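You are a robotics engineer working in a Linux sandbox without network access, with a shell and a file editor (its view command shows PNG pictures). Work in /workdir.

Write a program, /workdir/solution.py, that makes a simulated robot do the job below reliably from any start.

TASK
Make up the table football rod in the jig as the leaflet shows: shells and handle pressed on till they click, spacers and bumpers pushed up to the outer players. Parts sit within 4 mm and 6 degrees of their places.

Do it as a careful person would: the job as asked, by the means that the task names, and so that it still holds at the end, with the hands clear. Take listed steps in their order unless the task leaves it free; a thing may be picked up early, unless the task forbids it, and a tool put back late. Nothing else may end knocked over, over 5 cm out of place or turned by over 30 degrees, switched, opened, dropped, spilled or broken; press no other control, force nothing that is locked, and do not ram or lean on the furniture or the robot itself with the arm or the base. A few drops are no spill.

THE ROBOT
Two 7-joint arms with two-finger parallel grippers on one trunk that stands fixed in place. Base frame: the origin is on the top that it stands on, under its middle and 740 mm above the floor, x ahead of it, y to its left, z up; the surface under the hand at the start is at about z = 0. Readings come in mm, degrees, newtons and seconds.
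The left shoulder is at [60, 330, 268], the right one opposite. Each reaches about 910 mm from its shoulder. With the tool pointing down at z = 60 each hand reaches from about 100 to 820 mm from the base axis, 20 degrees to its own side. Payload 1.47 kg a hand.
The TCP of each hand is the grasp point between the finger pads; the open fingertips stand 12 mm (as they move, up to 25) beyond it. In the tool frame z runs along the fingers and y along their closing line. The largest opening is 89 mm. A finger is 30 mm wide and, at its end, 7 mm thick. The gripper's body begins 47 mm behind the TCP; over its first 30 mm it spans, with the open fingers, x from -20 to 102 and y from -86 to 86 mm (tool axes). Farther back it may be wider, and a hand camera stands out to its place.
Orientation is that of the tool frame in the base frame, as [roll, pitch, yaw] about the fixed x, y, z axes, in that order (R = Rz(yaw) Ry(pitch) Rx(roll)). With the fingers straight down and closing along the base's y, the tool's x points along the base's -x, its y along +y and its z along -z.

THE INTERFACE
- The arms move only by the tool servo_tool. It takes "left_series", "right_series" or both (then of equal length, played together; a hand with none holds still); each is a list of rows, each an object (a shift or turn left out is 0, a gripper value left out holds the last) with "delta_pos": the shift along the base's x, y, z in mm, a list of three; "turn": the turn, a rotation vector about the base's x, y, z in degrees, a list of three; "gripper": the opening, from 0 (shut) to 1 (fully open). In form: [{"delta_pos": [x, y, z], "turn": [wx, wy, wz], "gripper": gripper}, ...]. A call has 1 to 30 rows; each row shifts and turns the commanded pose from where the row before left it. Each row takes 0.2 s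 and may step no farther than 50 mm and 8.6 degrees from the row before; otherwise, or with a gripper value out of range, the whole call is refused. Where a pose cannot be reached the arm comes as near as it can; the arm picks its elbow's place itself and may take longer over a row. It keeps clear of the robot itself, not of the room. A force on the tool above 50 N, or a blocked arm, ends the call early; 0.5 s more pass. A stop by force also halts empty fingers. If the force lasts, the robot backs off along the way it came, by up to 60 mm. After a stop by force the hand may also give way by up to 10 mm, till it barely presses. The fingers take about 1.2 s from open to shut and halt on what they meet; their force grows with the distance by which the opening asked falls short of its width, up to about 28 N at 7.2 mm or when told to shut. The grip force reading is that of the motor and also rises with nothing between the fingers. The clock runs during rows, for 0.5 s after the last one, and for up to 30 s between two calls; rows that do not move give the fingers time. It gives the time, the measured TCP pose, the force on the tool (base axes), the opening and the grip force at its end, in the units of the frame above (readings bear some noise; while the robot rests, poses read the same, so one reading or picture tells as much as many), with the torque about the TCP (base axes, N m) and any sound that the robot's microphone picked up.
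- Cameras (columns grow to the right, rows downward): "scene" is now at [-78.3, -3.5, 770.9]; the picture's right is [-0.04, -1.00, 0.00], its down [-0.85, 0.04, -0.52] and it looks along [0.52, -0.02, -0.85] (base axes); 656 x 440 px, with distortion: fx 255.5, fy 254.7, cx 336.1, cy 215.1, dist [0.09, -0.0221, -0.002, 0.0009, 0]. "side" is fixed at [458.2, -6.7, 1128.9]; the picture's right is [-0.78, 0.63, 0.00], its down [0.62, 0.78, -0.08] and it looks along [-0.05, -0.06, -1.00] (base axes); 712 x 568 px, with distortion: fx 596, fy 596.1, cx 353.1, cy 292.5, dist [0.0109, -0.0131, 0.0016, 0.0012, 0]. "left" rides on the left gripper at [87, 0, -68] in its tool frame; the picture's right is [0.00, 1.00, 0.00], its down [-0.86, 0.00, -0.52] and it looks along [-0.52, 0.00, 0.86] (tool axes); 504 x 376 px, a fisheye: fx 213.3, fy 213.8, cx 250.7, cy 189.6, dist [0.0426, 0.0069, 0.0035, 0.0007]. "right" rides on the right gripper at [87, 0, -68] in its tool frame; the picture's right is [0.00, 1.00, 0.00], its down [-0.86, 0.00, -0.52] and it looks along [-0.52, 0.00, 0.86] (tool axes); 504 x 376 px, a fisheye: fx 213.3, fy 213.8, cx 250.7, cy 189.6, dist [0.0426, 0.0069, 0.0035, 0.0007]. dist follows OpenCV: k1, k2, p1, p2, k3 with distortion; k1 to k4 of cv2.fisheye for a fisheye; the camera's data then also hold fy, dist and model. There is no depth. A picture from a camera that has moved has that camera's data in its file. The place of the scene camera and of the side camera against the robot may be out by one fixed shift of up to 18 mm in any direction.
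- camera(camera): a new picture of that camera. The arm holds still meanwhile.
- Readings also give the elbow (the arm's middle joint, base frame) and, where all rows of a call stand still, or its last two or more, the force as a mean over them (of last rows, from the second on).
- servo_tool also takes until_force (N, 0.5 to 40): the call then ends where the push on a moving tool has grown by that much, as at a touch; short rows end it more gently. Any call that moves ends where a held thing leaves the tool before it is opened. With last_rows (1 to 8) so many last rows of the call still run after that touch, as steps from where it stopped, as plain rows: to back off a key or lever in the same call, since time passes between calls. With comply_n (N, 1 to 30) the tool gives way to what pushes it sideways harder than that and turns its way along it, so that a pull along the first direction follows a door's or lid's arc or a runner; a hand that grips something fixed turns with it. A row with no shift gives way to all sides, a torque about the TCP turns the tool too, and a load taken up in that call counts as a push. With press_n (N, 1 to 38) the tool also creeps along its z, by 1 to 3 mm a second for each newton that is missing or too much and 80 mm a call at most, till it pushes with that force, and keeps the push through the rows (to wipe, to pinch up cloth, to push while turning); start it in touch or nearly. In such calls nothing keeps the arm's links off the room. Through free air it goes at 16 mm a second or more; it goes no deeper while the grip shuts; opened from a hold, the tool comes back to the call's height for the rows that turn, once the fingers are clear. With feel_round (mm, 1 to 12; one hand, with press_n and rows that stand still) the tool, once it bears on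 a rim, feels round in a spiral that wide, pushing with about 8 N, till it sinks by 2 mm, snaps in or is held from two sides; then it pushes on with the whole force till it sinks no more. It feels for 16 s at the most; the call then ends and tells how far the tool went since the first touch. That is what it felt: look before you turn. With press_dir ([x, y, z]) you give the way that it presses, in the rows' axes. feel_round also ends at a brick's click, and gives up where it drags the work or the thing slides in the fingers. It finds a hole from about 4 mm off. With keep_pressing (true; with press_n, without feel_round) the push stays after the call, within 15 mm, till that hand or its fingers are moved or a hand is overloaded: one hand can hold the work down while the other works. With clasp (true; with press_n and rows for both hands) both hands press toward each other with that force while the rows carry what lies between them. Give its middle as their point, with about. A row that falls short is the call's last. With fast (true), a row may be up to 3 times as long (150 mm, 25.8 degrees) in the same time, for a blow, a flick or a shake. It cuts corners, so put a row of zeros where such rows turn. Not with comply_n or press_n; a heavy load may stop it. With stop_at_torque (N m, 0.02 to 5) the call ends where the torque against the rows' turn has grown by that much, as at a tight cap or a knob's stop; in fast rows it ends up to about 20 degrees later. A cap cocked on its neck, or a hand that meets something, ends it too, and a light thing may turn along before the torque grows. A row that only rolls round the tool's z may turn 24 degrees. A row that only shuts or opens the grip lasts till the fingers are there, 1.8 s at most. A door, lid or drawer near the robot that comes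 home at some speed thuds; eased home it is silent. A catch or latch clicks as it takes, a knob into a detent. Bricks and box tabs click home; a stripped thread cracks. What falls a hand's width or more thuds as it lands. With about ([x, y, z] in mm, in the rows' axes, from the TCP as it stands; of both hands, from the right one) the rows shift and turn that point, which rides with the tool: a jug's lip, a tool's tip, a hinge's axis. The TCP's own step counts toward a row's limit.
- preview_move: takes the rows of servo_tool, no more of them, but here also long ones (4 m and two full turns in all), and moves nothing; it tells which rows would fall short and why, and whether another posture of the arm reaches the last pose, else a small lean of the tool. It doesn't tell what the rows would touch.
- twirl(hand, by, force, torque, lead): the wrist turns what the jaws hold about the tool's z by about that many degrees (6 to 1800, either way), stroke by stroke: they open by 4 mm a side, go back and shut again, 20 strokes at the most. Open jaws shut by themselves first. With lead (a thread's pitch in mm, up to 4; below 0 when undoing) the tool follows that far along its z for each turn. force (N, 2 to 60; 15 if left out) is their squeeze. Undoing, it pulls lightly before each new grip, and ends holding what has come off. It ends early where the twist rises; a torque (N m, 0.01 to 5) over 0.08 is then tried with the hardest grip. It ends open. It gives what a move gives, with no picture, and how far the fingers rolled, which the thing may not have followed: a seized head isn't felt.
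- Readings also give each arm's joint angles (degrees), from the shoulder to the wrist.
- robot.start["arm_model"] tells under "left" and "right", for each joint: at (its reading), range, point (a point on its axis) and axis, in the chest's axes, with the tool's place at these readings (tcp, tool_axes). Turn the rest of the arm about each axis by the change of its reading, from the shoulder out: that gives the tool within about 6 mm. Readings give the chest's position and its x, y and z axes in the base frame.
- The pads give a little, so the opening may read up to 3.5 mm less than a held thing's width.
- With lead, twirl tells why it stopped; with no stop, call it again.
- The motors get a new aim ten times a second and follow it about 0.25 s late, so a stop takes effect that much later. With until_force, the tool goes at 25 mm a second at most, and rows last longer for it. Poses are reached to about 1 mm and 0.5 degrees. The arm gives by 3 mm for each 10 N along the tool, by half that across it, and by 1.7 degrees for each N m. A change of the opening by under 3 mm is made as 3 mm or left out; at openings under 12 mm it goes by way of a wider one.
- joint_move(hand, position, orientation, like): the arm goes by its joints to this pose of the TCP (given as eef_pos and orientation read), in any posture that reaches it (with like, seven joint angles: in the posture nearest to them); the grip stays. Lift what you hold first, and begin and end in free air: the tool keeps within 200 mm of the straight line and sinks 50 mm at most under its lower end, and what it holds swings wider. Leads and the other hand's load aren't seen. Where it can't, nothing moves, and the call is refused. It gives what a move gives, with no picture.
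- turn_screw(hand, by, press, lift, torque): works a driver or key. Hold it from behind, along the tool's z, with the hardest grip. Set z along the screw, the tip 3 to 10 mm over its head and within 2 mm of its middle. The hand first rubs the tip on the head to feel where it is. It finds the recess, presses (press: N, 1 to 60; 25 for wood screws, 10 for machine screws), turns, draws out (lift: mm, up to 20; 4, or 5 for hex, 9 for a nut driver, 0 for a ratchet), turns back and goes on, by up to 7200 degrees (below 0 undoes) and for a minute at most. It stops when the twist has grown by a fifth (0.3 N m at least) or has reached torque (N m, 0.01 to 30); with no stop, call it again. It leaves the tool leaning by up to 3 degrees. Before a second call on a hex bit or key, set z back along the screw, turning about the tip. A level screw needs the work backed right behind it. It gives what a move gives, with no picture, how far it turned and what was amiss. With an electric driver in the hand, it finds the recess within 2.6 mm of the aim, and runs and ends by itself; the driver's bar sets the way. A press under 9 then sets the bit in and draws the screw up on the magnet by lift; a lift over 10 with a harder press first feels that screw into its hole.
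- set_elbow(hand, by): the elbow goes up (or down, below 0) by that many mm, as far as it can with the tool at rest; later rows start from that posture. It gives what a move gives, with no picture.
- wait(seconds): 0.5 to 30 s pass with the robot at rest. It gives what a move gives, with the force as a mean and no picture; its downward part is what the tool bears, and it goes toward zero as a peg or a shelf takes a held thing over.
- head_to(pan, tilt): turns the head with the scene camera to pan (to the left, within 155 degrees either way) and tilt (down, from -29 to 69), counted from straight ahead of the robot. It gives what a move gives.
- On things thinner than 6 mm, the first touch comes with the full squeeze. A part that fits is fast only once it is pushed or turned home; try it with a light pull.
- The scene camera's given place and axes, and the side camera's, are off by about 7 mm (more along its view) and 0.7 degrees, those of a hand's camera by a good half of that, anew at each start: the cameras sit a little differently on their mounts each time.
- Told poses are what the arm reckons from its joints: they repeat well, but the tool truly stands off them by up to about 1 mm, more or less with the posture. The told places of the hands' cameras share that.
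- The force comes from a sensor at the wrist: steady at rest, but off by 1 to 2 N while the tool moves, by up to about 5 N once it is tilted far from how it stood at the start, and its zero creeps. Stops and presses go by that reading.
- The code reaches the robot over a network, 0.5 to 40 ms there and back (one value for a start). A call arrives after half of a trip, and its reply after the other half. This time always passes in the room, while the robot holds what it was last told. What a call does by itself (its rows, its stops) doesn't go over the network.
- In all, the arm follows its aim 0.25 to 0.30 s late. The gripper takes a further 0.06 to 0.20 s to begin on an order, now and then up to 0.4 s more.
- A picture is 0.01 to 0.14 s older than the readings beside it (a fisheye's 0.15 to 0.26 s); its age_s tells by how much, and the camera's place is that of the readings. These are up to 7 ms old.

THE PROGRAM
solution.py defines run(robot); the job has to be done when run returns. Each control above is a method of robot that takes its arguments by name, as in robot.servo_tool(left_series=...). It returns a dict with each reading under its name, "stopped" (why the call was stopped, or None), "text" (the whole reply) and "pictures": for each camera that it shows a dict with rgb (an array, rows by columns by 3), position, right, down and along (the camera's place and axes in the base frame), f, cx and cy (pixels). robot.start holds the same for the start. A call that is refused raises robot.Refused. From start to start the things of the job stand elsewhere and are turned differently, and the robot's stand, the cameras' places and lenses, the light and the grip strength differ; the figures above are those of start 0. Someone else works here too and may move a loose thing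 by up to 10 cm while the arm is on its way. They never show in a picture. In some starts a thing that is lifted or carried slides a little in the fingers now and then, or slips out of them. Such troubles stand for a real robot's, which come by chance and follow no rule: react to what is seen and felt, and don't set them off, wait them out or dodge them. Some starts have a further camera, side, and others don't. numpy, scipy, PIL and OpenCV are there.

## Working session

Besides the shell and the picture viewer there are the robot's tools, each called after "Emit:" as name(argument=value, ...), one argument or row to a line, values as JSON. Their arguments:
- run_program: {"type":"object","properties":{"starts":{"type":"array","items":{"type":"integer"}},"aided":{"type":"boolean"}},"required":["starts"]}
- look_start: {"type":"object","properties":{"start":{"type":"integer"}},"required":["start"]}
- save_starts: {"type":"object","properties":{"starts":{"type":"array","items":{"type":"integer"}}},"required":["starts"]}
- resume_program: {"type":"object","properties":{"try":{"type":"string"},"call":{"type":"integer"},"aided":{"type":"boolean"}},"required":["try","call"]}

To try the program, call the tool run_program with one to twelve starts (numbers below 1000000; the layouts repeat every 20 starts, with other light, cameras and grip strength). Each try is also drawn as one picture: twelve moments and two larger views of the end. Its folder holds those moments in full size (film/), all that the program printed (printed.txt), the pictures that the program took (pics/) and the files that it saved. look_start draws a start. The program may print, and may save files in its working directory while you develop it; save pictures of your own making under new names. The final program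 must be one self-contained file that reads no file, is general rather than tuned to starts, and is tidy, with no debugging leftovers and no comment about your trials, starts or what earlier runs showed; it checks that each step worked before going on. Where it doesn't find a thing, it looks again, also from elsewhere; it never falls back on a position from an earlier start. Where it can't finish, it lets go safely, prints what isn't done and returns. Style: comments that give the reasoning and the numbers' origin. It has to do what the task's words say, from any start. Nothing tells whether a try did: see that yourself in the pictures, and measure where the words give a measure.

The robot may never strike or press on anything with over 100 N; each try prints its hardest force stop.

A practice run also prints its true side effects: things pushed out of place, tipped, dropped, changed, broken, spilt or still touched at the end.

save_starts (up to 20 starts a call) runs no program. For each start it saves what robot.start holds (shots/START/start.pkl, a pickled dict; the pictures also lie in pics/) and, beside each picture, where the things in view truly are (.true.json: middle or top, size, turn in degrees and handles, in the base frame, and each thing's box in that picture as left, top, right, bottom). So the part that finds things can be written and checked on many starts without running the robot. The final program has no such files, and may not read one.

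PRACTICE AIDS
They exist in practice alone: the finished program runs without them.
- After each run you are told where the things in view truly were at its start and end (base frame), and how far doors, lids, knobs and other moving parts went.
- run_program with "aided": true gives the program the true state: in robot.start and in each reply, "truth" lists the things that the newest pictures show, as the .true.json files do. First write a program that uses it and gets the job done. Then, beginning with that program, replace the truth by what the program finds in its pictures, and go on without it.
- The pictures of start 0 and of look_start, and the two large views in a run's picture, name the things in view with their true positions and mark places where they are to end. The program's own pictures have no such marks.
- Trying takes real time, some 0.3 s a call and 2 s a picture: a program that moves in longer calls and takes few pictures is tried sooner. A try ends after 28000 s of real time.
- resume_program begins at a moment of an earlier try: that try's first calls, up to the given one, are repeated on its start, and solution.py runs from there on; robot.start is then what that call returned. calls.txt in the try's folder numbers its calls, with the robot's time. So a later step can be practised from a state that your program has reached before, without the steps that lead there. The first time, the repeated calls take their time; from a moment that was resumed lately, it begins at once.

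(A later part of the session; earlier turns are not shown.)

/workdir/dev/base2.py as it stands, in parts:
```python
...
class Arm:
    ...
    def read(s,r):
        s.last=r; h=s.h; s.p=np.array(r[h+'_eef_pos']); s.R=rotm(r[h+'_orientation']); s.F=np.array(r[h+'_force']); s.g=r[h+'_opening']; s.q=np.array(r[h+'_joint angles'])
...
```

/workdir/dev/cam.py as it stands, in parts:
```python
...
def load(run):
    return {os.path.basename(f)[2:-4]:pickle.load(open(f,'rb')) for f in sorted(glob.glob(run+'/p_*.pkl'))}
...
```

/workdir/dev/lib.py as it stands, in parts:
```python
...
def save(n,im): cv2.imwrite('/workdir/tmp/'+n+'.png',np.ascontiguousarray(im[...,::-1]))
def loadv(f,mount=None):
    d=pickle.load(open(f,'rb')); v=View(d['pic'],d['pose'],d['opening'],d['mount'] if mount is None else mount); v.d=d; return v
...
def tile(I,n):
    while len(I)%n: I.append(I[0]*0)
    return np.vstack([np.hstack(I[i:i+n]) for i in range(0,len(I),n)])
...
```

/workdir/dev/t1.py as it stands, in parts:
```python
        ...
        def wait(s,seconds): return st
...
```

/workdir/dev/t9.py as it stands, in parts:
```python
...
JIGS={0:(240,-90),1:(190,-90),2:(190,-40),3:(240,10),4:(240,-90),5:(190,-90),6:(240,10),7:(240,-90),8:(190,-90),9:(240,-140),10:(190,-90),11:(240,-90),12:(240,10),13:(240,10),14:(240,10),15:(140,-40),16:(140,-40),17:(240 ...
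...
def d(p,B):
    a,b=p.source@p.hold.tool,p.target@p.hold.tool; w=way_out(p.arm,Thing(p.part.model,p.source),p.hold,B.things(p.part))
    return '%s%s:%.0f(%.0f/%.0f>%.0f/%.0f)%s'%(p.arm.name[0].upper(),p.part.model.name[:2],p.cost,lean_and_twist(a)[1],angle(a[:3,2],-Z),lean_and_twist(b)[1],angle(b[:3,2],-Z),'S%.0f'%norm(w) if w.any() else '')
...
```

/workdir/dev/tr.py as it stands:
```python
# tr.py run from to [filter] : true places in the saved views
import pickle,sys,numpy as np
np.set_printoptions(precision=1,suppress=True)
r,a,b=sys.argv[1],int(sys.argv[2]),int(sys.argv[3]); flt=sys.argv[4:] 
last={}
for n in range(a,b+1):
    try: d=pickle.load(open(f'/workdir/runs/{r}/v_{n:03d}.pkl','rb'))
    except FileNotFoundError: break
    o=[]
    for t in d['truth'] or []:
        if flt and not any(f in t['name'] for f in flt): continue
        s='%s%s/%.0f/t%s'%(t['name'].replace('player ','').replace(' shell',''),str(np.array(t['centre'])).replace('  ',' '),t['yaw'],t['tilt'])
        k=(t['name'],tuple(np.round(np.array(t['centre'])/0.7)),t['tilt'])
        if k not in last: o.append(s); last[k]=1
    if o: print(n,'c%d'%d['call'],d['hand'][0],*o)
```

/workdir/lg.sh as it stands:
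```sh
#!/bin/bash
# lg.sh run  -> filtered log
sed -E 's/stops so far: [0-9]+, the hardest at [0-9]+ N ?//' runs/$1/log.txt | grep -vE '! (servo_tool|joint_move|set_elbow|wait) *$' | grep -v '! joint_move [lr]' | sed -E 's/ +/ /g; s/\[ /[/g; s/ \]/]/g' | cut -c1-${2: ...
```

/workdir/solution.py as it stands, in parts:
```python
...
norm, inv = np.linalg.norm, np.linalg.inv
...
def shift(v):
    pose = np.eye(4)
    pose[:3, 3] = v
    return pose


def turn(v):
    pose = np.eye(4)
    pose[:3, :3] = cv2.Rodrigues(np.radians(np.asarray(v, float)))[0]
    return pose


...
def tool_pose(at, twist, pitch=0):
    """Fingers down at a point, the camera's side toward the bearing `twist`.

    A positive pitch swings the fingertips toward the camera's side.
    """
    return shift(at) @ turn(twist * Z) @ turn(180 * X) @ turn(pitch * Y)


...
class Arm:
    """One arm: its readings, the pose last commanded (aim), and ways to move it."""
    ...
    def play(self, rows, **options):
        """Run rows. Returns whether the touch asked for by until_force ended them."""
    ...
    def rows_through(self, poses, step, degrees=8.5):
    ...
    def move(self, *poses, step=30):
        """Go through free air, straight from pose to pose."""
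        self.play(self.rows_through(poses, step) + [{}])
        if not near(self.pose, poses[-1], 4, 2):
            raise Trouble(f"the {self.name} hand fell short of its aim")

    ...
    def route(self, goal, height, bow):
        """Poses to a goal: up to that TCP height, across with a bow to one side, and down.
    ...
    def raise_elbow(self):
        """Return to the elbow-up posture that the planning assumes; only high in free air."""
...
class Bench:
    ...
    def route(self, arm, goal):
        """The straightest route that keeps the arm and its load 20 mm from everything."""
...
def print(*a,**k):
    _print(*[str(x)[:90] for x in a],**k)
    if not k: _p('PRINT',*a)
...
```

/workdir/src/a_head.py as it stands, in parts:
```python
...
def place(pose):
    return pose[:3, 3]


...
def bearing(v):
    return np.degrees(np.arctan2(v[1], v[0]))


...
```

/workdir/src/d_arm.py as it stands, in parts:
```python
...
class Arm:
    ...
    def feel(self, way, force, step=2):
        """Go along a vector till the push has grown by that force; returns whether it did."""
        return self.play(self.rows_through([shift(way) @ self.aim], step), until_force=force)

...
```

View /workdir/runs/014_start5/film.png

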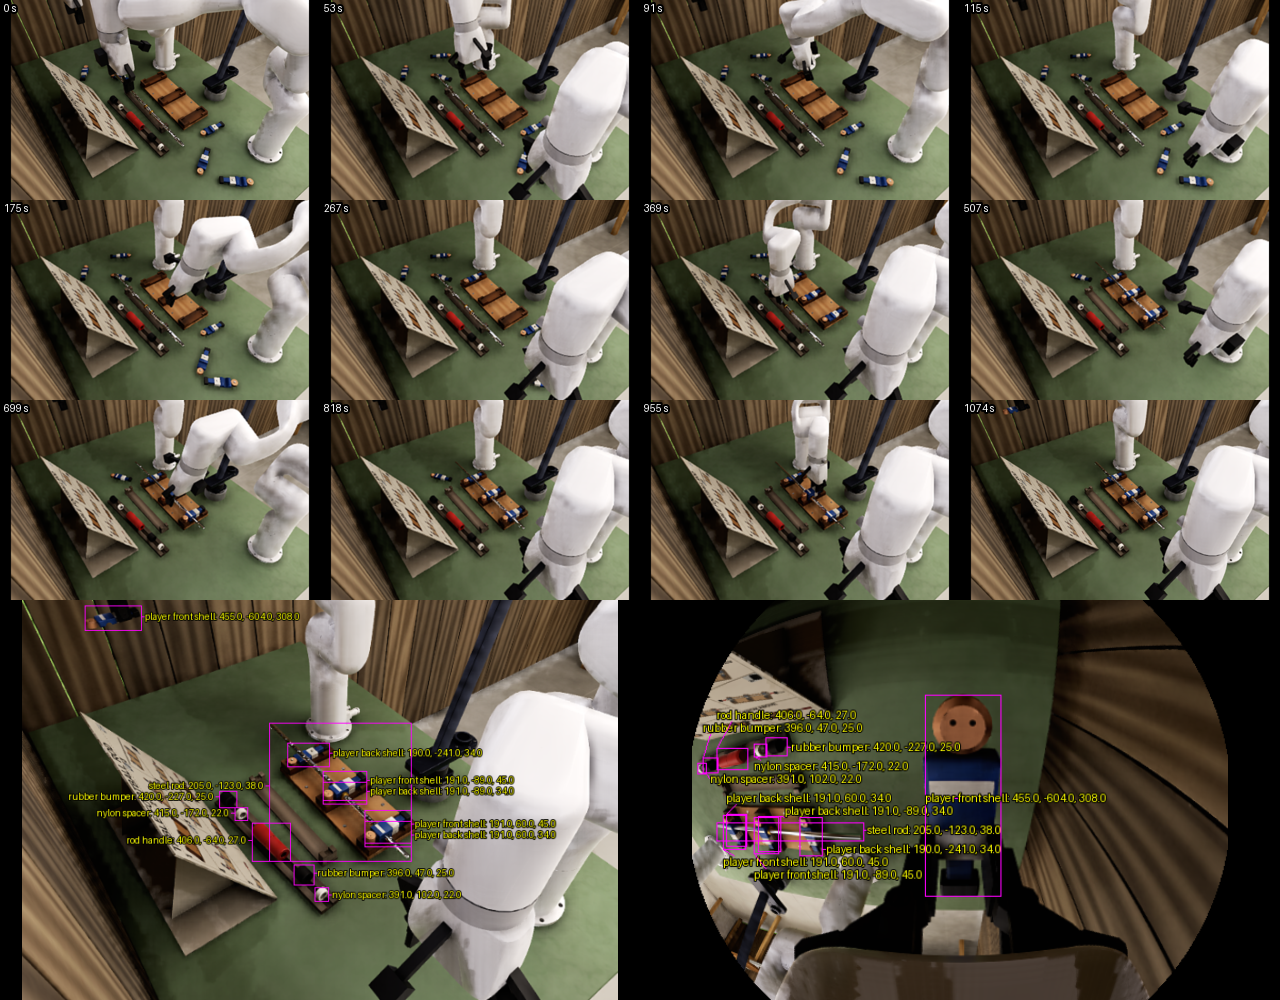

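```bash
cd /workdir; ./lg.sh 014_start9 150 | awk '/^c2[3-6][0-9]/' | grep -v seen | head -18; python3 dev/tr.py 014_start9 52 58 shell steel; echo; ./lg.sh 014_start12 150 | awk '/^c(19[5-9]|2[0-2][0-9])/' | grep -v seen | head -14; python3 dev/tr.py 014_start12 25 46 back steel front| cut -c1-200; echo;  ./lg.sh 014_start17 150 | awk '/^c3[0-2][0-9]/' | grep -v -e seen -e '!' | head -14; python3 dev/tr.py 014_start17 68 76 shell steel | cut -c1-200
```

```text
c233 405s fit locate front shell [54] [1.2 -0.6 -0.1 -0. 0. 2.6] share 0.80 like 0.95 err [0. -1.2 0.1] 0.4 tilt 0
c235 408s feel r [-0. -0. -28.] 8 -> False went [-0.9 -0.3 -28.5] at [516.4 -647.9 27.4] F [-0.1 0.6 0.2] g 40.0
c237 409s fit sight front shell [55] [1.1 -0.2 -0.6 0.1 -0.5 -0.2] share 0.75 like 0.82 err [-0.2 -0.2 -0.5] 0.2 tilt 0
c241 419s fit sight front shell [56] [0.6 -0. -1.2 0.1 1.2 0.1] share 0.89 like 0.94 err [1.1 0.8 -0.7] 0.4 tilt 2
c243 422s feel r [0. 0. -16.] 3.5 -> True went [0.6 1.1 -9.2] at [220.2 11.6 68.] F [-0.3 0.2 1.] g 26.0
c245 426s feel r [0. 0. -16.] 3.5 -> True went [0.5 -0. -6.3] at [219.1 10.5 70.9] F [0.3 0.3 0.4] g 26.0
c247 430s feel r [0. 0. -16.] 3.5 -> True went [-0.6 0.1 -8.9] at [220. 10.6 68.3] F [-0.5 0.3 1.2] g 26.0
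c249 433s feel r [0. 0. -16.] 3.5 -> True went [0.1 -0.6 -9.3] at [219.7 10.9 67.9] F [-0.6 0. 1.3] g 26.0
c251 436s feel r [0. 0. -16.] 3.5 -> True went [0.2 0.4 -7.] at [219.8 9.9 70.2] F [-0.3 0.1 1.] g 26.0
c253 440s feel r [0. 0. -16.] 3.5 -> True went [-0.5 -0. -6.9] at [217.1 10.5 70.3] F [0. 0.6 1.2] g 26.0
c255 444s feel r [0. 0. -16.] 3.5 -> True went [-0.3 -0. -10.4] at [221.3 10.5 66.8] F [-0.5 0.4 1.5] g 26.0
c260 456s ! servo_tool heard: snap
c260 456s feel r [-0. -0. -25.] 38 -> True went [1. 0.9 -8.4] at [256. 11.7 77.8] F [-0.3 -0.3 2.4] g 0.0
c263 459s fit confirm front shell [57] [1.4 -1.3 10. 0.2 -7.2 -0.2] share 0.90 like 0.83 err [0.5 0.4 -1.1] -1.0 tilt 11
c265 459s TAKE right front shell cost 21 [317.4 -393.3 0.] tw -160/0 -> [239.8 -140.2 37.6] tw -0/0
52 c222 r back[ 240. -140.  34.]/-90/t0 back[ 240. -290.  34.]/-90/t0 back[241. 10. 34.]/-90/t0 steel rod[ 255. -173.  68.]/1/t90 front[ 275. -535.  7.]/-117/t0 front[ 317. -394.  7.]/111/t0 front[ 499. -636.  7.]/60/t0
53 c227 r back[ 241. -289.  34.]/-90/t0 back[240. 10. 34.]/-90/t0 steel rod[ 255. -171.  38.]/0/t90
55 c237 r front[ 498. -637.  7.]/60/t0
56 c241 r front[240. 10. 66.]/-90/t2
57 c263 r back[ 241. -140.  34.]/-90/t0 back[ 241. -291.  34.]/-90/t0 back[242.  9. 44.]/-89/t11 steel rod[ 255. -176.  44.]/12/t93 front[240.  9. 56.]/-89/t11
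58 c271 r back[242. 10. 44.]/-89/t11

c196 337s fit confirm rod [39] [2.1 0.3 -2.4 0. -0.3 0.6] share 0.64 like 0.68 err [0.3 0.1 1.2] 0.7 tilt 90
c198 337s TAKE right front shell cost 31 [445.2 -309.2 0.] tw -12/0 -> [240.8 159.8 40.8] tw 180/0
c202 347s fit locate front shell [40] [-0.2 0.2 0.5 -0. -0.3 3.3] share 0.74 like 0.85 err [-3.3 -0.5 0.7] -0.5 tilt 0
c204 350s feel r [-0. -0. -28.] 8 -> False went [0.3 0.5 -28.3] at [462.7 -313.3 28.2] F [-0.2 0.1 0.4] g 40.0
c206 352s fit sight front shell [41] [-2. 0.1 2.5 -0. -0.1 0.3] share 0.84 like 0.78 err [-1.2 -0.5 3.2] -0.2 tilt 0
c211 362s fit sight front shell [42] [-1.5 0.2 1.9 -0. -0.6 0.5] share 0.90 like 0.91 err [1.6 -0.3 2.2] 0.7 tilt 0
c213 366s feel r [0. 0. -16.] 3.5 -> True went [-0.4 0.9 -10.1] at [218.4 160.5 71.3] F [-0.1 0.3 1.1] g 26.0
c218 379s feel r [-0. -0. -25.] 38 -> False went [2. 4.6 -8.9] at [257. 164.2 81.3] F [-2.1 -3.5 24.7] g 0.0
c220 385s feel r [-0. -0. -25.] 40 -> False went [2. 6.6 -9.1] at [257. 166.2 81.1] F [-0.8 -0.5 22.8] g 0.0
c222 387s PRINT Looking again: the left front shell has not snapped home.
25 c99 l back[462. 406. 10.]/145/t0 back[185. 361. 10.]/-129/t0 back[ 240. -140.  34.]/-90/t0 steel rod[363. -15. 30.]/2/t90 front[ 445. -309.  7.]/79/t0 front[ 249. -426.  7.]/100/t0 front[ 310. -285
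27 c111 r back[185. 362. 10.]/-128/t0
28 c115 r back[243. 10. 58.]/-90/t0
29 c130 r back[241.  9. 34.]/-90/t0
31 c141 l back[463. 406. 10.]/145/t0
32 c145 l back[240. 160. 59.]/-91/t1
33 c160 l back[240. 160. 34.]/-90/t0
35 c171 r front[ 310. -286.  7.]/-59/t0
36 c183 r front[ 327. -345.  7.]/-90/t0
38 c191 r steel rod[254. -21. 72.]/0/t90
39 c196 r back[240. 11. 34.]/-90/t0 steel rod[255. -21. 38.]/0/t90
42 c211 r front[236. 160. 71.]/-90/t0
43 c227 r back[240. 159. 34.]/-90/t0 back[240. 10. 34.]/-90/t0 back[ 241. -140.  34.]/-90/t0 steel rod[255. -22. 38.]/0/t90 front[240. 159. 46.]/-90/t1

c302 514s fit confirm front shell [68] [2.2 -0.3 -0.1 -0. -1. 0.1] share 0.96 like 0.87 err [0.4 -0.4 0.3] 0.3 tilt 0
c305 519s TAKE right front shell cost 26 [397. -185.3 0.] tw 102/0 -> [239.7 209.9 38.2] tw 0/0
c309 525s fit locate front shell [69] [-1.4 0.1 -0.5 0. -0.3 0.4] share 0.89 like 1.00 err [-0. -0.2 -0.3] -0.3 tilt 0
c311 528s feel r [-0. -0. -28.] 8 -> False went [0.5 -0.6 -27.6] at [401.8 -206.5 27.9] F [0.5 0.2 0.] g 39.0
c313 530s fit sight front shell [70] [-0.9 0. -0.6 0. -0.4 0.2] share 0.90 like 0.96 err [0.5 -1. -0.9] -0.1 tilt 0
c317 536s fit sight front shell [71] [-0.6 0.1 -1. 0. 0.2 0.2] share 0.79 like 0.82 err [-0.1 -0.4 -1.4] 0.2 tilt 0
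c319 540s feel r [0. 0. -16.] 3.5 -> True went [0.6 0.3 -10.9] at [219.5 209.9 67.4] F [0.2 0.1 0.] g 25.9
c324 553s feel r [-0. -0. -25.] 38 -> False went [0.4 1.7 -8.7] at [256.1 211.2 77.7] F [-4.7 -12.8 27.] g 0.0
c326 559s feel r [-0. -0. -25.] 40 -> False went [0.2 1. -8.9] at [255.9 210.5 77.5] F [-4.5 -13.1 27.3] g 0.0
c328 561s PRINT Looking again: the middle front shell has not snapped home.
68 c302 l back[240. 209. 34.]/-90/t0 back[241. 360. 34.]/-90/t0 back[240. 60. 34.]/-90/t0 steel rod[255. 177. 38.]/0/t90 front[ 358. -344.  7.]/0/t0 front[ 397. -185.  7.]/12/t0 front[241. 360. 45.]/-
71 c317 r front[241. 210. 67.]/-90/t0
```

```bash
cd /workdir/dev; cat > vw.py <<'E'
# vw.py run:n ... -> tmp/v.png
from lib import *
I=[]
for a in sys.argv[1:]:
    r,n=a.split(':'); v=loadv(f'../runs/{r}/v_{int(n):03d}.pkl'); im=np.ascontiguousarray(v.d['pic']['rgb']); cv2.putText(im,a,(5,14),0,.45,(255,255,0)); I.append(im)
save('v',tile(I,min(3,len(I))))
E
python3 vw.py 014_start9:56 014_start9:57 014_start9:59; cd ..; ./lg.sh 014_start9 150 | awk '/^c(2[6-9]|3[0-9])[0-9]/' | grep -E 'PRINT|TAKE|confirm' | head;  python3 dev/tr.py 014_start9 57 90 shell steel | cut -c1-220
```

```text
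c263 459s fit confirm front shell [57] [1.4 -1.3 10. 0.2 -7.2 -0.2] share 0.90 like 0.83 err [0.5 0.4 -1.1] -1.0 tilt 11
c265 459s TAKE right front shell cost 21 [317.4 -393.3 0.] tw -160/0 -> [239.8 -140.2 37.6] tw -0/0
c307 518s PRINT Looking again: the front shell does not drop into its seat.
c338 581s TAKE right front shell cost 21 [318.6 -392.3 0.] tw -159/0 -> [239.8 -140.2 37.6] tw -0/0
c370 637s fit confirm front shell [70] [3.1 0.1 0.9 0.4 -3.4 -0.1] share 0.96 like 0.74 err [2.3 -0.3 0.9] 0.2 tilt 0
c372 637s TAKE right front shell cost 44 [277. -536.9 0.] tw -29/12 -> [239.2 -290.2 37.6] tw -0/12
c397 679s PRINT Looking again: the right front shell has not snapped home.
57 c263 r back[ 241. -140.  34.]/-90/t0 back[ 241. -291.  34.]/-90/t0 back[242.  9. 44.]/-89/t11 steel rod[ 255. -176.  44.]/12/t93 front[ 275. -535.  7.]/-117/t0 front[ 317. -394.  7.]/111/t0 front[240.  9. 56.]/-89/t11
58 c271 r back[242. 10. 44.]/-89/t11
60 c281 r front[ 240. -139.  68.]/-90/t1
61 c320 r back[ 241. -141.  34.]/-90/t0 back[ 241. -290.  34.]/-90/t0 back[241.  9. 34.]/-90/t0 steel rod[ 255. -173.  38.]/0/t90 front[ 317. -393.  7.]/111/t0 front[241.  9. 45.]/-90/t0
69 c352 r front[ 241. -140.  66.]/-90/t3
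70 c370 r back[ 241. -139.  34.]/-90/t0 back[240.  9. 34.]/-90/t0 front[ 241. -139.  45.]/-90/t0 front[240.  9. 45.]/-90/t0
73 c386 r front[ 240. -289.  68.]/-90/t0
74 c403 r back[ 241. -289.  34.]/-90/t0 steel rod[ 256. -173.  38.]/0/t90 front[ 241. -289.  46.]/-91/t1
```

View /workdir/tmp/v.png

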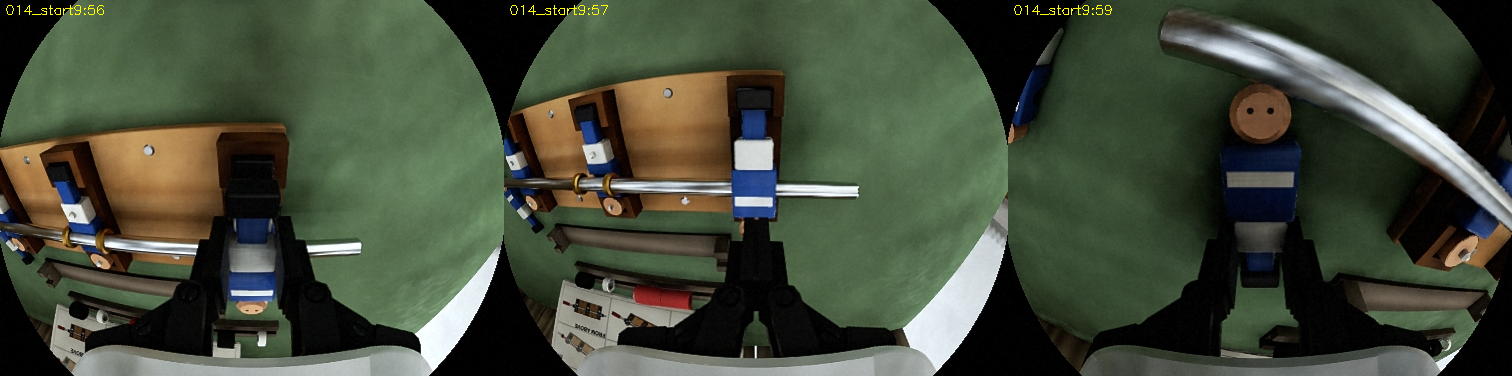

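```bash
cd /workdir; cat > dev/p1.py <<'E'
import numpy as np
np.set_printoptions(precision=1,suppress=True)
def run(robot):
    h='right'
    def show(tag,r):
        x=[l[:110] for l in r['text'].split('\n') if not l.startswith(('clock','left','right','chest','head ','every row'))]
        print(tag,r['clock'],np.array(r[h+'_eef_pos']),np.array(r[h+'_force']),*x)
    def tr():
        t=robot.camera(camera=h)['truth']
        print('   ',*['%s%s/t%s'%(x['name'][7:12],np.array(x['centre']),x['tilt']) for x in t if 'steel' in x['name'] or ('shell' in x['name'] and x['centre'][2]>20 and abs(x['centre'][1]-y0)<30)])
    r=robot.wait(seconds=0.5); y0=r[h+'_eef_pos'][1]; show('0',r); tr()
    r=robot.servo_tool(right_series=[{'delta_pos':[0,0,-1]}]*15,until_force=3); show('touch',r)
    for F in (8,12,16,20,24,28,32,36,38):
        r=robot.servo_tool(right_series=[{}]*10,press_n=F,press_dir=[0,0,-1],keep_pressing=True); show(F,r)
        if 'snap' in r['text']: break
    tr()
    r=robot.servo_tool(right_series=[{'delta_pos':[0,0,1.5]}]*15); show('up',r); tr()
E
cp dev/p1.py solution.py; sed -n '258,261p;391,393p' runs/014_start9/calls.txt
```

```text
258 448.9 s servo_tool
259 450.9 s servo_tool
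260 456.5 s servo_tool
261 457.4 s servo_tool
391 665.3 s servo_tool
392 667.5 s servo_tool
393 671.9 s servo_tool
```

Emit:
resume_program(
  try="014_start9",
  call=259,
  aided=true,
)

```text
start 9: the program ran to its end; ended at 465 s after 9 calls; force stops 0; side effects: none; picture: runs/015_start9/film.png
truly, at the start (base frame, mm): player back shell middle [410.0, 282.0, 10.0], turned -102.0 degrees; player back shell middle [427.0, 176.0, 10.0], turned -80.0 degrees; player back shell middle [245.0, 143.0, 10.0], turned 136.0 degrees; steel rod middle [373.0, -172.0, 30.0], turned 0.0 degrees; nylon spacer middle [482.0, 27.0, 22.0], turned 88.0 degrees; rubber bumper middle [480.0, -28.0, 25.0], turned 88.0 degrees; nylon spacer middle [471.0, -248.0, 22.0], turned 88.0 degrees; rubber bumper middle [468.0, -303.0, 25.0], turned 88.0 degrees; player front shell middle [275.0, -535.0, 7.0], turned -117.0 degrees; player front shell middle [317.0, -394.0, 7.0], turned 111.0 degrees; player front shell middle [499.0, -636.0, 7.0], turned 60.0 degrees; rod handle middle [475.0, -140.0, 27.0], turned -92.0 degrees; grooved batten middle [475.0, -138.0, 6.0], turned -92.0 degrees; rod rest middle [373.0, -170.0, 16.0], turned -90.0 degrees; leaflet middle [639.0, -227.0, 133.0], turned -95.0 degrees
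truly, at the end (base frame, mm): player back shell middle [241.0, -140.0, 34.0], turned -90.0 degrees; player back shell middle [241.0, -291.0, 34.0], turned -90.0 degrees; player back shell middle [241.0, 10.0, 43.0], turned -89.0 degrees; steel rod middle [256.0, -176.0, 44.0], turned 11.0 degrees; nylon spacer middle [482.0, 27.0, 22.0], turned 88.0 degrees; rubber bumper middle [480.0, -28.0, 25.0], turned 88.0 degrees; nylon spacer middle [471.0, -248.0, 22.0], turned 88.0 degrees; rubber bumper middle [468.0, -303.0, 25.0], turned 88.0 degrees; player front shell middle [275.0, -535.0, 7.0], turned -117.0 degrees; player front shell middle [317.0, -394.0, 7.0], turned 111.0 degrees; player front shell middle [239.0, 10.0, 55.0], turned -89.0 degrees; rod handle middle [475.0, -140.0, 27.0], turned -92.0 degrees; rod rest middle [372.0, -170.0, 16.0], turned -89.0 degrees; grooved batten middle [475.0, -138.0, 6.0], turned -92.0 degrees; leaflet middle [639.0, -227.0, 133.0], turned -95.0 degrees
0 451.9 [254.7   9.8  85.6] [0.  0.2 1.1]
    back [241.  10.  34.]/t0 od[ 256. -177.   46.]/t90 front[239.   6.  53.]/t0
touch 453.5 [255.2  11.   82.8] [-0.3  0.1  1. ] stopped in row 6 (right hand): the force on the tool changed by as much as was asked; the commanded pose now l
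8 456.1 [255.8  11.6  82.6] [-1.4 -2.   9. ]
12 458.6 [255.9  11.8  82.6] [-0.9 -1.7 10.4]
16 461.2 [255.8  11.7  77.8] [-3.3 -2.8 15.6] heard: snap
    back [240.  10.  34.]/t1 od[ 256. -175.   49.]/t87 front[240.  10.  45.]/t1
up 464.8 [255.6  10.2  93.1] [0.  0.2 0.3]
    back [241.  10.  43.]/t10 od[ 256. -176.   44.]/t92 front[239.  10.  55.]/t10
```

```bash
cd /workdir; cat > dev/p2.py <<'E'
import numpy as np
np.set_printoptions(precision=1,suppress=True)
def run(robot):
    h='right'; S={}
    def T(t): return ['%s%s/t%s'%(x['name'][7:12],np.array(x['centre']),x['tilt']) for x in t or [] if 'steel' in x['name'] or ('shell' in x['name'] and x['centre'][2]>20 and abs(x['centre'][1]-10)<30)]
    def do(rows,**k):
        r=robot.servo_tool(right_series=rows,**k); S['p']=np.array(r[h+'_eef_pos']); S['r']=r; return r
    def show(tag):
        r=S['r']; print(tag,S['p'],np.array(r[h+'_force']),len(T(r.get('truth'))),'snap' in r['text'],*T(robot.camera(camera=h)['truth']))
    do([{}]); show('0')
    for x,y in ((219.6,10.5),(218.6,10.5),(220.6,10.5),(219.6,11.5),(219.6,9.5),(217.6,10.5),(221.6,10.5)):
        do([{'delta_pos':list(np.array([x,y,77.2])-S['p'])},{}]); show('up')
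        do([{'delta_pos':[0,0,-16/14]}]*14,until_force=3.5); show('dn')
    r=do([{'gripper':40/89},{},{}]); print(*T(r.get('truth'))); show('open')
    r=do([{'delta_pos':[0,0,45/4]}]*4+[{}]); show('away')
E
cp dev/p2.py solution.py
```

```text
(no output)
```

Emit:
resume_program(
  try="014_start9",
  call=241,
  aided=true,
)

```text
start 9: the program ran to its end; ended at 448 s after 34 calls; force stops 0; side effects: none; picture: runs/016_start9/film.png
truly, at the start (base frame, mm): player back shell middle [410.0, 282.0, 10.0], turned -102.0 degrees; player back shell middle [427.0, 176.0, 10.0], turned -80.0 degrees; player back shell middle [245.0, 143.0, 10.0], turned 136.0 degrees; steel rod middle [373.0, -172.0, 30.0], turned 0.0 degrees; nylon spacer middle [482.0, 27.0, 22.0], turned 88.0 degrees; rubber bumper middle [480.0, -28.0, 25.0], turned 88.0 degrees; nylon spacer middle [471.0, -248.0, 22.0], turned 88.0 degrees; rubber bumper middle [468.0, -303.0, 25.0], turned 88.0 degrees; player front shell middle [275.0, -535.0, 7.0], turned -117.0 degrees; player front shell middle [317.0, -394.0, 7.0], turned 111.0 degrees; player front shell middle [499.0, -636.0, 7.0], turned 60.0 degrees; rod handle middle [475.0, -140.0, 27.0], turned -92.0 degrees; grooved batten middle [475.0, -138.0, 6.0], turned -92.0 degrees; rod rest middle [373.0, -170.0, 16.0], turned -90.0 degrees; leaflet middle [639.0, -227.0, 133.0], turned -95.0 degrees
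truly, at the end (base frame, mm): player back shell middle [240.0, -140.0, 34.0], turned -90.0 degrees; player back shell middle [241.0, -289.0, 34.0], turned -90.0 degrees; player back shell middle [241.0, 10.0, 34.0], turned -90.0 degrees; steel rod middle [255.0, -171.0, 38.0], turned 0.0 degrees; nylon spacer middle [482.0, 27.0, 22.0], turned 88.0 degrees; rubber bumper middle [480.0, -28.0, 25.0], turned 88.0 degrees; nylon spacer middle [471.0, -248.0, 22.0], turned 88.0 degrees; rubber bumper middle [468.0, -303.0, 25.0], turned 88.0 degrees; player front shell middle [275.0, -535.0, 7.0], turned -117.0 degrees; player front shell middle [317.0, -394.0, 7.0], turned 111.0 degrees; player front shell middle [240.0, 10.0, 46.0], turned -89.0 degrees; rod handle middle [475.0, -140.0, 27.0], turned -92.0 degrees; rod rest middle [372.0, -170.0, 16.0], turned -89.0 degrees; grooved batten middle [475.0, -138.0, 6.0], turned -92.0 degrees
0 [219.8  10.6  86.9] [-0.2  0.3 -0.2] 3 False back [240.  10.  34.]/t0 od[ 255. -171.   38.]/t90 front[240.  10.  66.]/t2
up [219.6  11.1  77.3] [-0.2  0.4  0.2] 3 False back [240.  10.  34.]/t0 od[ 255. -171.   38.]/t90 front[240.  10.  56.]/t2
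dn [220.1  11.4  68. ] [-0.1  0.5  0.7] 3 False back [240.  11.  34.]/t0 od[ 255. -171.   38.]/t90 front[240.  11.  47.]/t2
up [218.1  10.5  77. ] [-0.1  0.4 -0.2] 3 False back [240.  10.  34.]/t0 od[ 255. -171.   38.]/t90 front[238.  10.  56.]/t2
dn [219.    9.8  71.1] [1.1 0.6 1. ] 3 False back [240.  10.  34.]/t0 od[ 255. -171.   38.]/t90 front[239.   9.  51.]/t2
up [220.1  10.6  77.2] [-0.4  0.3 -0.1] 3 False back [240.  10.  34.]/t0 od[ 255. -171.   38.]/t90 front[240.  10.  56.]/t2
dn [220.1  11.1  67.8] [-0.5  0.2  1. ] 3 False back [240.  10.  34.]/t0 od[ 255. -171.   38.]/t90 front[240.  10.  47.]/t2
up [218.9  10.7  76.6] [-0.1  0.3 -0.1] 3 False back [240.  10.  34.]/t0 od[ 255. -171.   38.]/t90 front[239.  10.  56.]/t2
dn [219.4  11.5  67.9] [-0.3  0.3  0.7] 3 False back [240.  11.  34.]/t0 od[ 255. -171.   38.]/t90 front[239.  11.  47.]/t2
up [219.4   9.4  76.8] [-0.3  0.5 -0.3] 3 False back [240.  10.  34.]/t0 od[ 255. -171.   38.]/t90 front[239.   9.  56.]/t2
dn [219.6   9.9  67.8] [-0.3  0.4  1.2] 3 False back [240.   9.  34.]/t0 od[ 255. -171.   38.]/t90 front[240.   9.  47.]/t2
up [217.2  10.   76.8] [-0.2  0.5 -0.2] 3 False back [240.   9.  34.]/t0 od[ 255. -171.   38.]/t90 front[237.   9.  56.]/t2
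dn [218.3  10.   71.6] [0.7 0.3 1.3] 3 False back [240.   9.  34.]/t0 od[ 255. -171.   38.]/t90 front[238.   9.  51.]/t2
up [220.8  10.2  76.8] [-0.1  0.5 -0.3] 3 False back [240.   9.  34.]/t0 od[ 255. -171.   38.]/t90 front[241.  10.  56.]/t2
dn [221.   10.6  67.6] [-0.4  0.2  1.3] 3 False back [241.  10.  34.]/t0 od[ 255. -171.   38.]/t90 front[241.  10.  47.]/t2
back [241.  10.  34.]/t0 od[ 255. -171.   38.]/t90 front[240.  10.  46.]/t1
open [221.1  10.7  67.5] [-0.4  0.4  0.3] 3 False back [241.  10.  34.]/t0 od[ 255. -171.   38.]/t90 front[240.  10.  46.]/t1
away [220.7   9.9 112.3] [-0.2  0.4  0.1] 3 False back [241.  10.  34.]/t0 od[ 255. -171.   38.]/t90 front[240.  10.  46.]/t1
```

```bash
cd /workdir; python3 - <<'E'
s=open('dev/p2.py').read()
a=s.index("    do([{}]); show('0')")
s=s[:a]+'''    print(*T(robot.start.get('truth')))
    def show(tag):
        r=S['r']; print(tag,S['p'],np.array(r[h+'_force']),r[h+'_opening'],*T(r.get('truth')))
    r=do([{'gripper':40/89},{},{}]); show('open')
    r=do([{'delta_pos':[0,0,45/4]}]*4+[{}]); show('away')
    r=do([{'gripper':0},{},{}]); show('shut')
    r=do([{'delta_pos':[33.5/3,0,0]}]*3+[{'delta_pos':[0,0,-26/3]}]*3+[{}]); show('over')
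'''
open('solution.py','w').write(s)
E
```

```text
(no output)
```

Emit:
resume_program(
  try="014_start9",
  call=255,
  aided=true,
)

```text
start 9: the program ran to its end; ended at 451 s after 4 calls; force stops 0; side effects: player front is still touched; picture: runs/017_start9/film.png
truly, at the start (base frame, mm): player back shell middle [410.0, 282.0, 10.0], turned -102.0 degrees; player back shell middle [427.0, 176.0, 10.0], turned -80.0 degrees; player back shell middle [245.0, 143.0, 10.0], turned 136.0 degrees; steel rod middle [373.0, -172.0, 30.0], turned 0.0 degrees; nylon spacer middle [482.0, 27.0, 22.0], turned 88.0 degrees; rubber bumper middle [480.0, -28.0, 25.0], turned 88.0 degrees; nylon spacer middle [471.0, -248.0, 22.0], turned 88.0 degrees; rubber bumper middle [468.0, -303.0, 25.0], turned 88.0 degrees; player front shell middle [275.0, -535.0, 7.0], turned -117.0 degrees; player front shell middle [317.0, -394.0, 7.0], turned 111.0 degrees; player front shell middle [499.0, -636.0, 7.0], turned 60.0 degrees; rod handle middle [475.0, -140.0, 27.0], turned -92.0 degrees; grooved batten middle [475.0, -138.0, 6.0], turned -92.0 degrees; rod rest middle [373.0, -170.0, 16.0], turned -90.0 degrees; leaflet middle [639.0, -227.0, 133.0], turned -95.0 degrees
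truly, at the end (base frame, mm): player back shell middle [241.0, -140.0, 34.0], turned -90.0 degrees; player back shell middle [240.0, -290.0, 34.0], turned -90.0 degrees; player back shell middle [241.0, 10.0, 34.0], turned -90.0 degrees; steel rod middle [256.0, -177.0, 46.0], turned 1.0 degrees; nylon spacer middle [482.0, 27.0, 22.0], turned 88.0 degrees; rubber bumper middle [480.0, -28.0, 25.0], turned 88.0 degrees; nylon spacer middle [471.0, -248.0, 22.0], turned 88.0 degrees; rubber bumper middle [468.0, -303.0, 25.0], turned 88.0 degrees; player front shell middle [275.0, -535.0, 7.0], turned -117.0 degrees; player front shell middle [317.0, -394.0, 7.0], turned 111.0 degrees; player front shell middle [240.0, 7.0, 53.0], turned -90.0 degrees; rod handle middle [475.0, -140.0, 27.0], turned -92.0 degrees; rod rest middle [372.0, -170.0, 16.0], turned -89.0 degrees; grooved batten middle [475.0, -138.0, 6.0], turned -92.0 degrees; leaflet middle [639.0, -227.0, 133.0], turned -95.0 degrees
back [241.  10.  34.]/t0 od[ 255. -176.   49.]/t87 front[241.  10.  46.]/t0
open [221.2  10.4  66.3] [-0.2  0.5  0.2] 40.0 back [241.  10.  34.]/t0 od[ 255. -177.   44.]/t93 front[241.   7.  55.]/t11
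away [221.6   9.8 111.7] [0.  0.3 0. ] 40.0 back [241.  10.  34.]/t0 od[ 255. -177.   44.]/t93 front[241.   6.  55.]/t11
shut [221.6   9.8 111.6] [-0.1  0.3  0.1] 0.0 back [241.  10.  34.]/t0 od[ 255. -177.   44.]/t93 front[241.   6.  55.]/t11
over [255.2  10.1  85.2] [0.1 0.1 1. ] 0.0 back [241.  10.  34.]/t0 od[ 256. -177.   46.]/t90 front[240.   7.  53.]/t0
```

```bash
cd /workdir
cd dev; cat > k1.py <<'E'
from lib import *
from t9 import JIGS
for r in sorted(glob.glob('../runs/014_*')):
    s=int(r.split('start')[1]); J=np.array([*JIGS[s%20],0]); o=[]
    for h in('right','left'):
        for n in range(16,24):
            try: d=pickle.load(open(f'{r}/v_{n:03d}.pkl','rb'))
            except: continue
            if d['hand']==h and d['jig'] is not None: o+= [h[0],(place(d['jig'])-J).round(1),'%.2f'%bearing(d['jig'][:3,0]),d['mount'].round(1)]; break
    print(s,*o)
E
python3 k1.py; cd ..; for s in 11 14 10 16; do echo == $s; sed -E 's/stops so far: [0-9]+, the hardest at [0-9]+ N ?//' runs/014_start$s/log.txt | grep -B4 -m1 -E 'PRINT.*(fell short|other arm)' | sed -E 's/ +/ /g'| cut -c1-260; done
```

```text
1 r [-0.6 -0.2 -0.6] -0.22 [-0.4 -2.  -0.2 -0.1  0.1  0.1] l [-0.4 -0.1 -0.6] -0.35 [ 3.9 -2.9 -2.8  0.1 -0.1  0.4]
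10 r [ 0.   0.4 -0. ] 0.03 [-1.9  0.6  3.2 -0.1  0.5  0.2] l [-0.1  0.1  0. ] 0.22 [-0.   5.5 -1.9 -0.4  0.5  0.1]
11 r [-0.2  0.4  0.1] -0.16 [ 1.1 -0.1  1.8 -0.5  0.5  0.2] l [ 0.1 -0.1  0. ] 0.03 [ 1.8  2.7 -4.   0.3 -0.2 -0.1]
12 r [ 0.2 -0.5  3.7] 0.08 [ 1.5  4.2 -7.6  0.   0.1  0. ] l [ 0.4 -0.2  2.8] -0.15 [ 2.6  1.1 -5.9 -0.2 -0.5 -0.1]
14 r [-0.3  0.4 -2.9] -0.20 [-1.5 -3.1  7.3 -0.1 -0.5  0.2] l [ 0.4 -0.4 -1.5] 0.25 [-0.5 -1.6 -4.4  0.   0.4 -0.2]
15 r [0.1 0.2 0. ] 0.08 [-1.7 -1.2  4.3  0.1  0.2  0.6] l [-0.6 -0.   0.2] -0.40 [-1.9 -0.5  0.4 -0.  -0.4  0.3]
16 r [-0.3 -0.1  0.3] -0.29 [ 1.9 -0.6  2.3 -0.4  0.2  0.2] l [-0.2 -0.  -0.8] 0.14 [-1.9 -3.4  4.2 -0.6  0.1 -0. ]
17 r [ 0.7 -0.4 -0.1] -0.10 [-1.6 -0.9 -2.  -0.4 -0.1  0.1] l [-0.3 -0.1  0.2] 0.15 [-0.6 -1.3 -3.8 -0.2 -0.3 -0.5]
2 r [-0.3  0.1  0.1] 0.13 [-6.   0.7 -2.3 -0.5 -0.3 -0. ] l [-0.1 -0.4  0. ] 0.03 [ 0.2  0.4 -1.7  0.   0.1  0.2]
3 r [-0.5 -0.2  0.1] -0.26 [-2.3  1.3 -2.3  0.2  0.1  0.2] l [-0.1 -0.2  0.4] 0.35 [ 1.  -2.2  0.6 -0.2  0.1  0.1]
5 r [-0.2  0.2  0.1] -0.21 [-1.1  1.8 -1.5 -0.4  0.3 -0. ] l [ 0.1 -0.5 -0.2] -0.72 [ 0.8 -2.8 -5.4 -0.2 -0.5  0.3]
9 r [ 0.7  0.7 -0.3] 0.28 [-0.8 -0.5  7.4 -0.3  0.  -0.1] l [-0.2 -0.2 -0.4] -0.20 [ 0.4  4.3 13.3 -0.4  0.3 -0. ]
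== 11
c251 437s feel l [ -0. -0. -28.] 8 -> False went [ 0.5 0.4 -27.6] at [ 200.9 -378.8 30.9] F [-0.1 -0.5 -0.1] g 39.1
c253 439s fit sight front shell [54] [ 0.9 -0.3 -2. 0.1 -4.4 0.2] share 0.82 like 0.83 err [ 0.2 -0.3 -1.8] 0.1 tilt 0
c257 447s fit sight front shell [55] [-0.1 -0.3 -0.7 0. -0.9 0. ] share 0.82 like 0.90 err [ 0. -0.6 -0.8] 0.3 tilt 1
c258 448s ! servo_tool left hand out of reach, approached as far as the arm can: row 1 (row 1: the arm would meet
c258 448s PRINT Looking again: the left hand fell short of its aim.
== 14
c269 349s fit locate back shell [39] [-1. -0.4 -1.1 -0. -0.1 -0.9] share 0.88 like 0.97 err [-0.7 1.6 -1.6] -0.6 tilt 0
c271 352s feel r [ -0. -0. -28.] 8 -> False went [ 0.2 -0. -28.1] at [189.3 248.6 29.3] F [ 0.1 -0.6 -0.2] g 39.2
c273 354s fit sight back shell [40] [ 0.2 -0.3 -2.5 0. 0.9 -0.3] share 0.88 like 0.94 err [-0.2 1.9 -4.1] 0.1 tilt 0
c275 356s ! servo_tool right hand out of reach, approached as far as the arm can: row 1 (row 1: the arm would mee
c275 356s PRINT Looking again: the right hand fell short of its aim.
== 10
c83 156s fit locate back shell [22] [ 1.3 -0.1 -0.3 -0. 0. 1.4] share 0.81 like 0.97 err [-0.3 -0.1 -0.8] 0.2 tilt 0
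c85 159s feel l [ -0. -0. -28.] 8 -> False went [ 0.4 -0.3 -28.1] at [485.5 137.9 27.6] F [ 0.1 -0.5 -0.2] g 45.1
c87 161s fit sight back shell [23] [-0.1 -0.2 -0.4 0.1 -0.6 0.1] share 0.76 like 0.80 err [-1. 0.3 -1.2] 0.3 tilt 0
c89 168s ! servo_tool left hand out of reach, approached as far as the arm can: row 21 (row 21: the arm would me
c89 168s PRINT Looking again: the left hand fell short of its aim.
== 16
c144 242s ! servo_tool right hand out of reach, approached as far as the arm can: row 3 (row 3: the arm would mee
c144 242s feel r [ -0. -0. -28.] 8 -> False went [-0.2 0.9 -7.3] at [200.5 347.9 51.1] F [-0.5 -0.2 -0.5] g 46.4
c145 244s PRINT Looking again: the jaws shut to 0.0 mm, not on the back shell.
c151 252s ! servo_tool stops so far: 1 stopped in row 2 (left hand): the arm was blocked (arm near the other arm); the commanded 
c151 252s PRINT Looking again: stopped in row 2 (left hand): the arm was blocked (arm near the other arm);
```

```bash
cd /workdir; cat runs/014_*/log.txt | grep -oE 'row [0-9]+: [a-z][^;)]*' | sed -E 's/row [0-9]+: //; s/[0-9.]+/N/g' | sort | uniq -c | sort -rn | head; grep -m2 -h 'preview_move' runs/014_start15/log.txt | cut -c1-600; for s in 11 14 10 16; do echo == $s; ./lg.sh 014_start$s 400 | awk '/TAKE/{t=$0} /as far as the arm can/ && /servo/ {print t; print; exit}'; done; echo; ./lg.sh 014_start15 330| grep -B5 -m1 'no hand can'; python3 - <<'E'
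import pickle
s=pickle.load(open('/workdir/shots/0/start.pkl','rb'))
m=s['arm_model']['right']
print(m if not isinstance(m,dict) else {k:v for k,v in m.items()})
E
```

```text
    261 the arm would meet the other arm
     49 the arm would meet the robot's body
     10 the arm would mee
      8 the arm would meet
      1 the arm would me
c85 158s       ! preview_move left hand would fall short: row 8, 9, 10 (row 8: the arm would meet the other arm; short b
c87 158s       ! preview_move left hand would fall short: row 8, 9, 10 (row 8: the arm would meet the other arm; short b
== 11
c244 423s TAKE left front shell cost 70 [182.2 -395.9 0.] tw -137/12 -> [240.2 -240.1 38.] tw 0/12
c258 448s ! servo_tool left hand out of reach, approached as far as the arm can: row 1 (row 1: the arm would meet
== 14
c170 264s TAKE right back shell cost 52 [190. 275.6 0.] tw 90/12 -> [240.4 9.6 22.5] tw 0/12
c176 272s ! servo_tool right hand out of reach, approached as far as the arm can: row 5 (row 5: the arm would mee
== 10
c79 149s TAKE left back shell cost 33 [497. 133.4 0.] tw -16/0 -> [190.5 -239.9 24.] tw -180/0
c89 168s ! servo_tool left hand out of reach, approached as far as the arm can: row 21 (row 21: the arm would me
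== 16
c137 229s TAKE right back shell cost 63 [210.2 386.2 0.] tw -117/12 -> [139.5 110. 23.2] tw 0/12
c144 242s ! servo_tool right hand out of reach, approached as far as the arm can: row 3 (row 3: the arm would mee

c648 783s ! preview_move right hand would fall short: row 7 (row 7: the arm would meet the robot's body; short by 1
c650 783s ! preview_move right hand would fall short: row 7 (row 7: the arm would meet the robot's body; short by 1
c652 783s ! preview_move right hand would fall short: row 7 (row 7: the arm would meet the robot's body; short by 1
c654 783s ! preview_move right hand would fall short: row 7 (row 7: the arm would meet the robot's body; short by 1
c656 783s ! preview_move right hand would fall short: row 7 (row 7: the arm would meet the robot's body; short by 1
c656 783s PRINT Looking again: no hand can bring the spacer to its place.
{'at': [72.87, -44.58, -41.87, 128.08, -28.04, 88.31, -138.87], 'range': [[-175.0, 175.0], [-116.0, 118.0], [-175.0, 175.0], [-3.0, 181.0], [-175.0, 175.0], [-95.0, 178.0], [-175.0, 175.0]], 'point': [[60.0, -330.0, 0.0], [60.0, -330.0, 0.0], [-0.6, -526.5, 208.7], [41.1, -510.2, 236.2], [324.2, -311.0, 295.1], [324.2, -311.0, 295.1], [381.6, -261.0, 198.2]], 'axis': [[0.0, 0.0, 1.0], [-0.9556, 0.2946, 0.0], [-0.2068, -0.6707, 0.7123], [-0.5716, 0.6737, 0.4684], [0.7526, 0.6579, -0.0279], [-0.6582, 0.7528, -0.0017], [0.0023, -0.0002, -1.0]], 'slides': [False, False, False, False, False, False, False], 'tcp': [382.0, -261.0, 48.4], 'tool_axes': [[-1.0, -0.0005, -0.0023], [-0.0005, 1.0, -0.0002], [0.0023, -0.0002, -1.0]]}
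```

```bash
cd /workdir; cat > dev/o1.py <<'E'
import pickle
def run(robot):
    L,R=Arm(robot,'left'),Arm(robot,'right'); out=[]
    def go(a,p):
        try:
            a.move(*a.route(p,200,0*X)[:-1],step=45); a.raise_elbow(); a.move(p)
        except Trouble as t: out.append(('go',str(t),a.reply['text']))
    for a in (L,R): a.move(shift([330,280*a.side,300]-place(a.aim))@a.aim); a.raise_elbow()
    go(L,tool_pose([400,520,330],0))
    def probe(tag,p,way):
        go(R,p)
        try:
            for w in (way,-way):
                R.play(R.rows_through([shift(w)@R.aim] if w is way else [p],norm(way)/12+1)+[{}])
                out.append((tag,w is way,{k:v for k,v in R.reply.items() if k not in('pictures','truth')}))
        except Trouble as t: out.append(('err',str(t),R.reply['text']))
        pickle.dump(out,open('o.pkl','wb'))
    def P(at,tw,lean): return shift(at)@turn(lean*Y)@tool_pose([0,0,0],tw)
    for y,tw,lean in ((330,0,0),(330,90,0),(330,179,0),(330,90,20),(330,90,-20),(250,0,0),(250,179,0),(250,0,-20),(410,90,0),(410,90,20),(480,90,0),(180,0,-20)):
        probe('other',P([270,y,75],tw,lean),-170*X)
    for y,tw,lean in ((0,0,0),(0,90,0),(0,179,0),(0,0,-20),(70,0,0),(140,0,0),(-70,90,0)):
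        probe('pole',P([200,y,100],tw,lean),-170*X)
    for y,tw,lean in ((-330,90,15),(-330,90,30),(-330,90,45),(-330,0,30),(-330,150,30),(-260,90,30),(-260,90,45),(-330,-90,45)):
        probe('own',P([260,y,60],tw,lean),-170*X)
E
cat src/[a-d]*.py dev/o1.py > solution.py
```

```text
(no output)
```

Emit:
run_program(
  starts=[15],
  aided=true,
)

```text
start 15: the program ran to its end; ended at 259 s after 114 calls; force stops 0; side effects: rod bumper is still touched; picture: runs/018_start15/film.png
truly, at the start (base frame, mm): player back shell middle [361.0, 347.0, 10.0], turned 42.0 degrees; player back shell middle [351.0, 143.0, 10.0], turned 55.0 degrees; player back shell middle [259.0, 414.0, 10.0], turned 15.0 degrees; steel rod middle [245.0, -68.0, 30.0], turned 0.0 degrees; nylon spacer middle [324.0, -9.0, 22.0], turned 90.0 degrees; rubber bumper middle [323.0, -64.0, 25.0], turned 90.0 degrees; nylon spacer middle [321.0, -284.0, 22.0], turned 90.0 degrees; rubber bumper middle [321.0, -339.0, 25.0], turned 90.0 degrees; player front shell middle [196.0, -340.0, 7.0], turned -31.0 degrees; player front shell middle [476.0, -490.0, 7.0], turned 28.0 degrees; player front shell middle [152.0, -479.0, 7.0], turned 35.0 degrees; rod handle middle [322.0, -176.0, 27.0], turned -90.0 degrees; leaflet middle [535.0, -97.0, 133.0], turned -88.0 degrees; grooved batten middle [322.0, -174.0, 6.0], turned -90.0 degrees; rod rest middle [246.0, -65.0, 16.0], turned -90.0 degrees
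truly, at the end (base frame, mm): player back shell middle [361.0, 347.0, 10.0], turned 42.0 degrees; player back shell middle [351.0, 143.0, 10.0], turned 55.0 degrees; player back shell middle [259.0, 414.0, 10.0], turned 15.0 degrees; steel rod middle [300.0, -96.0, 34.0], turned -44.0 degrees; nylon spacer middle [419.0, -29.0, 22.0], turned -15.0 degrees; rubber bumper middle [404.0, -84.0, 25.0], turned -17.0 degrees; nylon spacer middle [347.0, -296.0, 22.0], turned 165.0 degrees; rubber bumper middle [290.0, -333.0, 16.0], turned 1.0 degrees; player front shell middle [196.0, -340.0, 7.0], turned -31.0 degrees; player front shell middle [476.0, -490.0, 7.0], turned 28.0 degrees; player front shell middle [152.0, -479.0, 7.0], turned 35.0 degrees; rod handle middle [375.0, -192.0, 27.0], turned -162.0 degrees; grooved batten middle [375.0, -190.0, 6.0], turned -105.0 degrees; rod rest middle [308.0, -98.0, 16.0], turned -123.0 degrees; leaflet middle [543.0, -100.0, 133.0], turned -90.0 degrees
```

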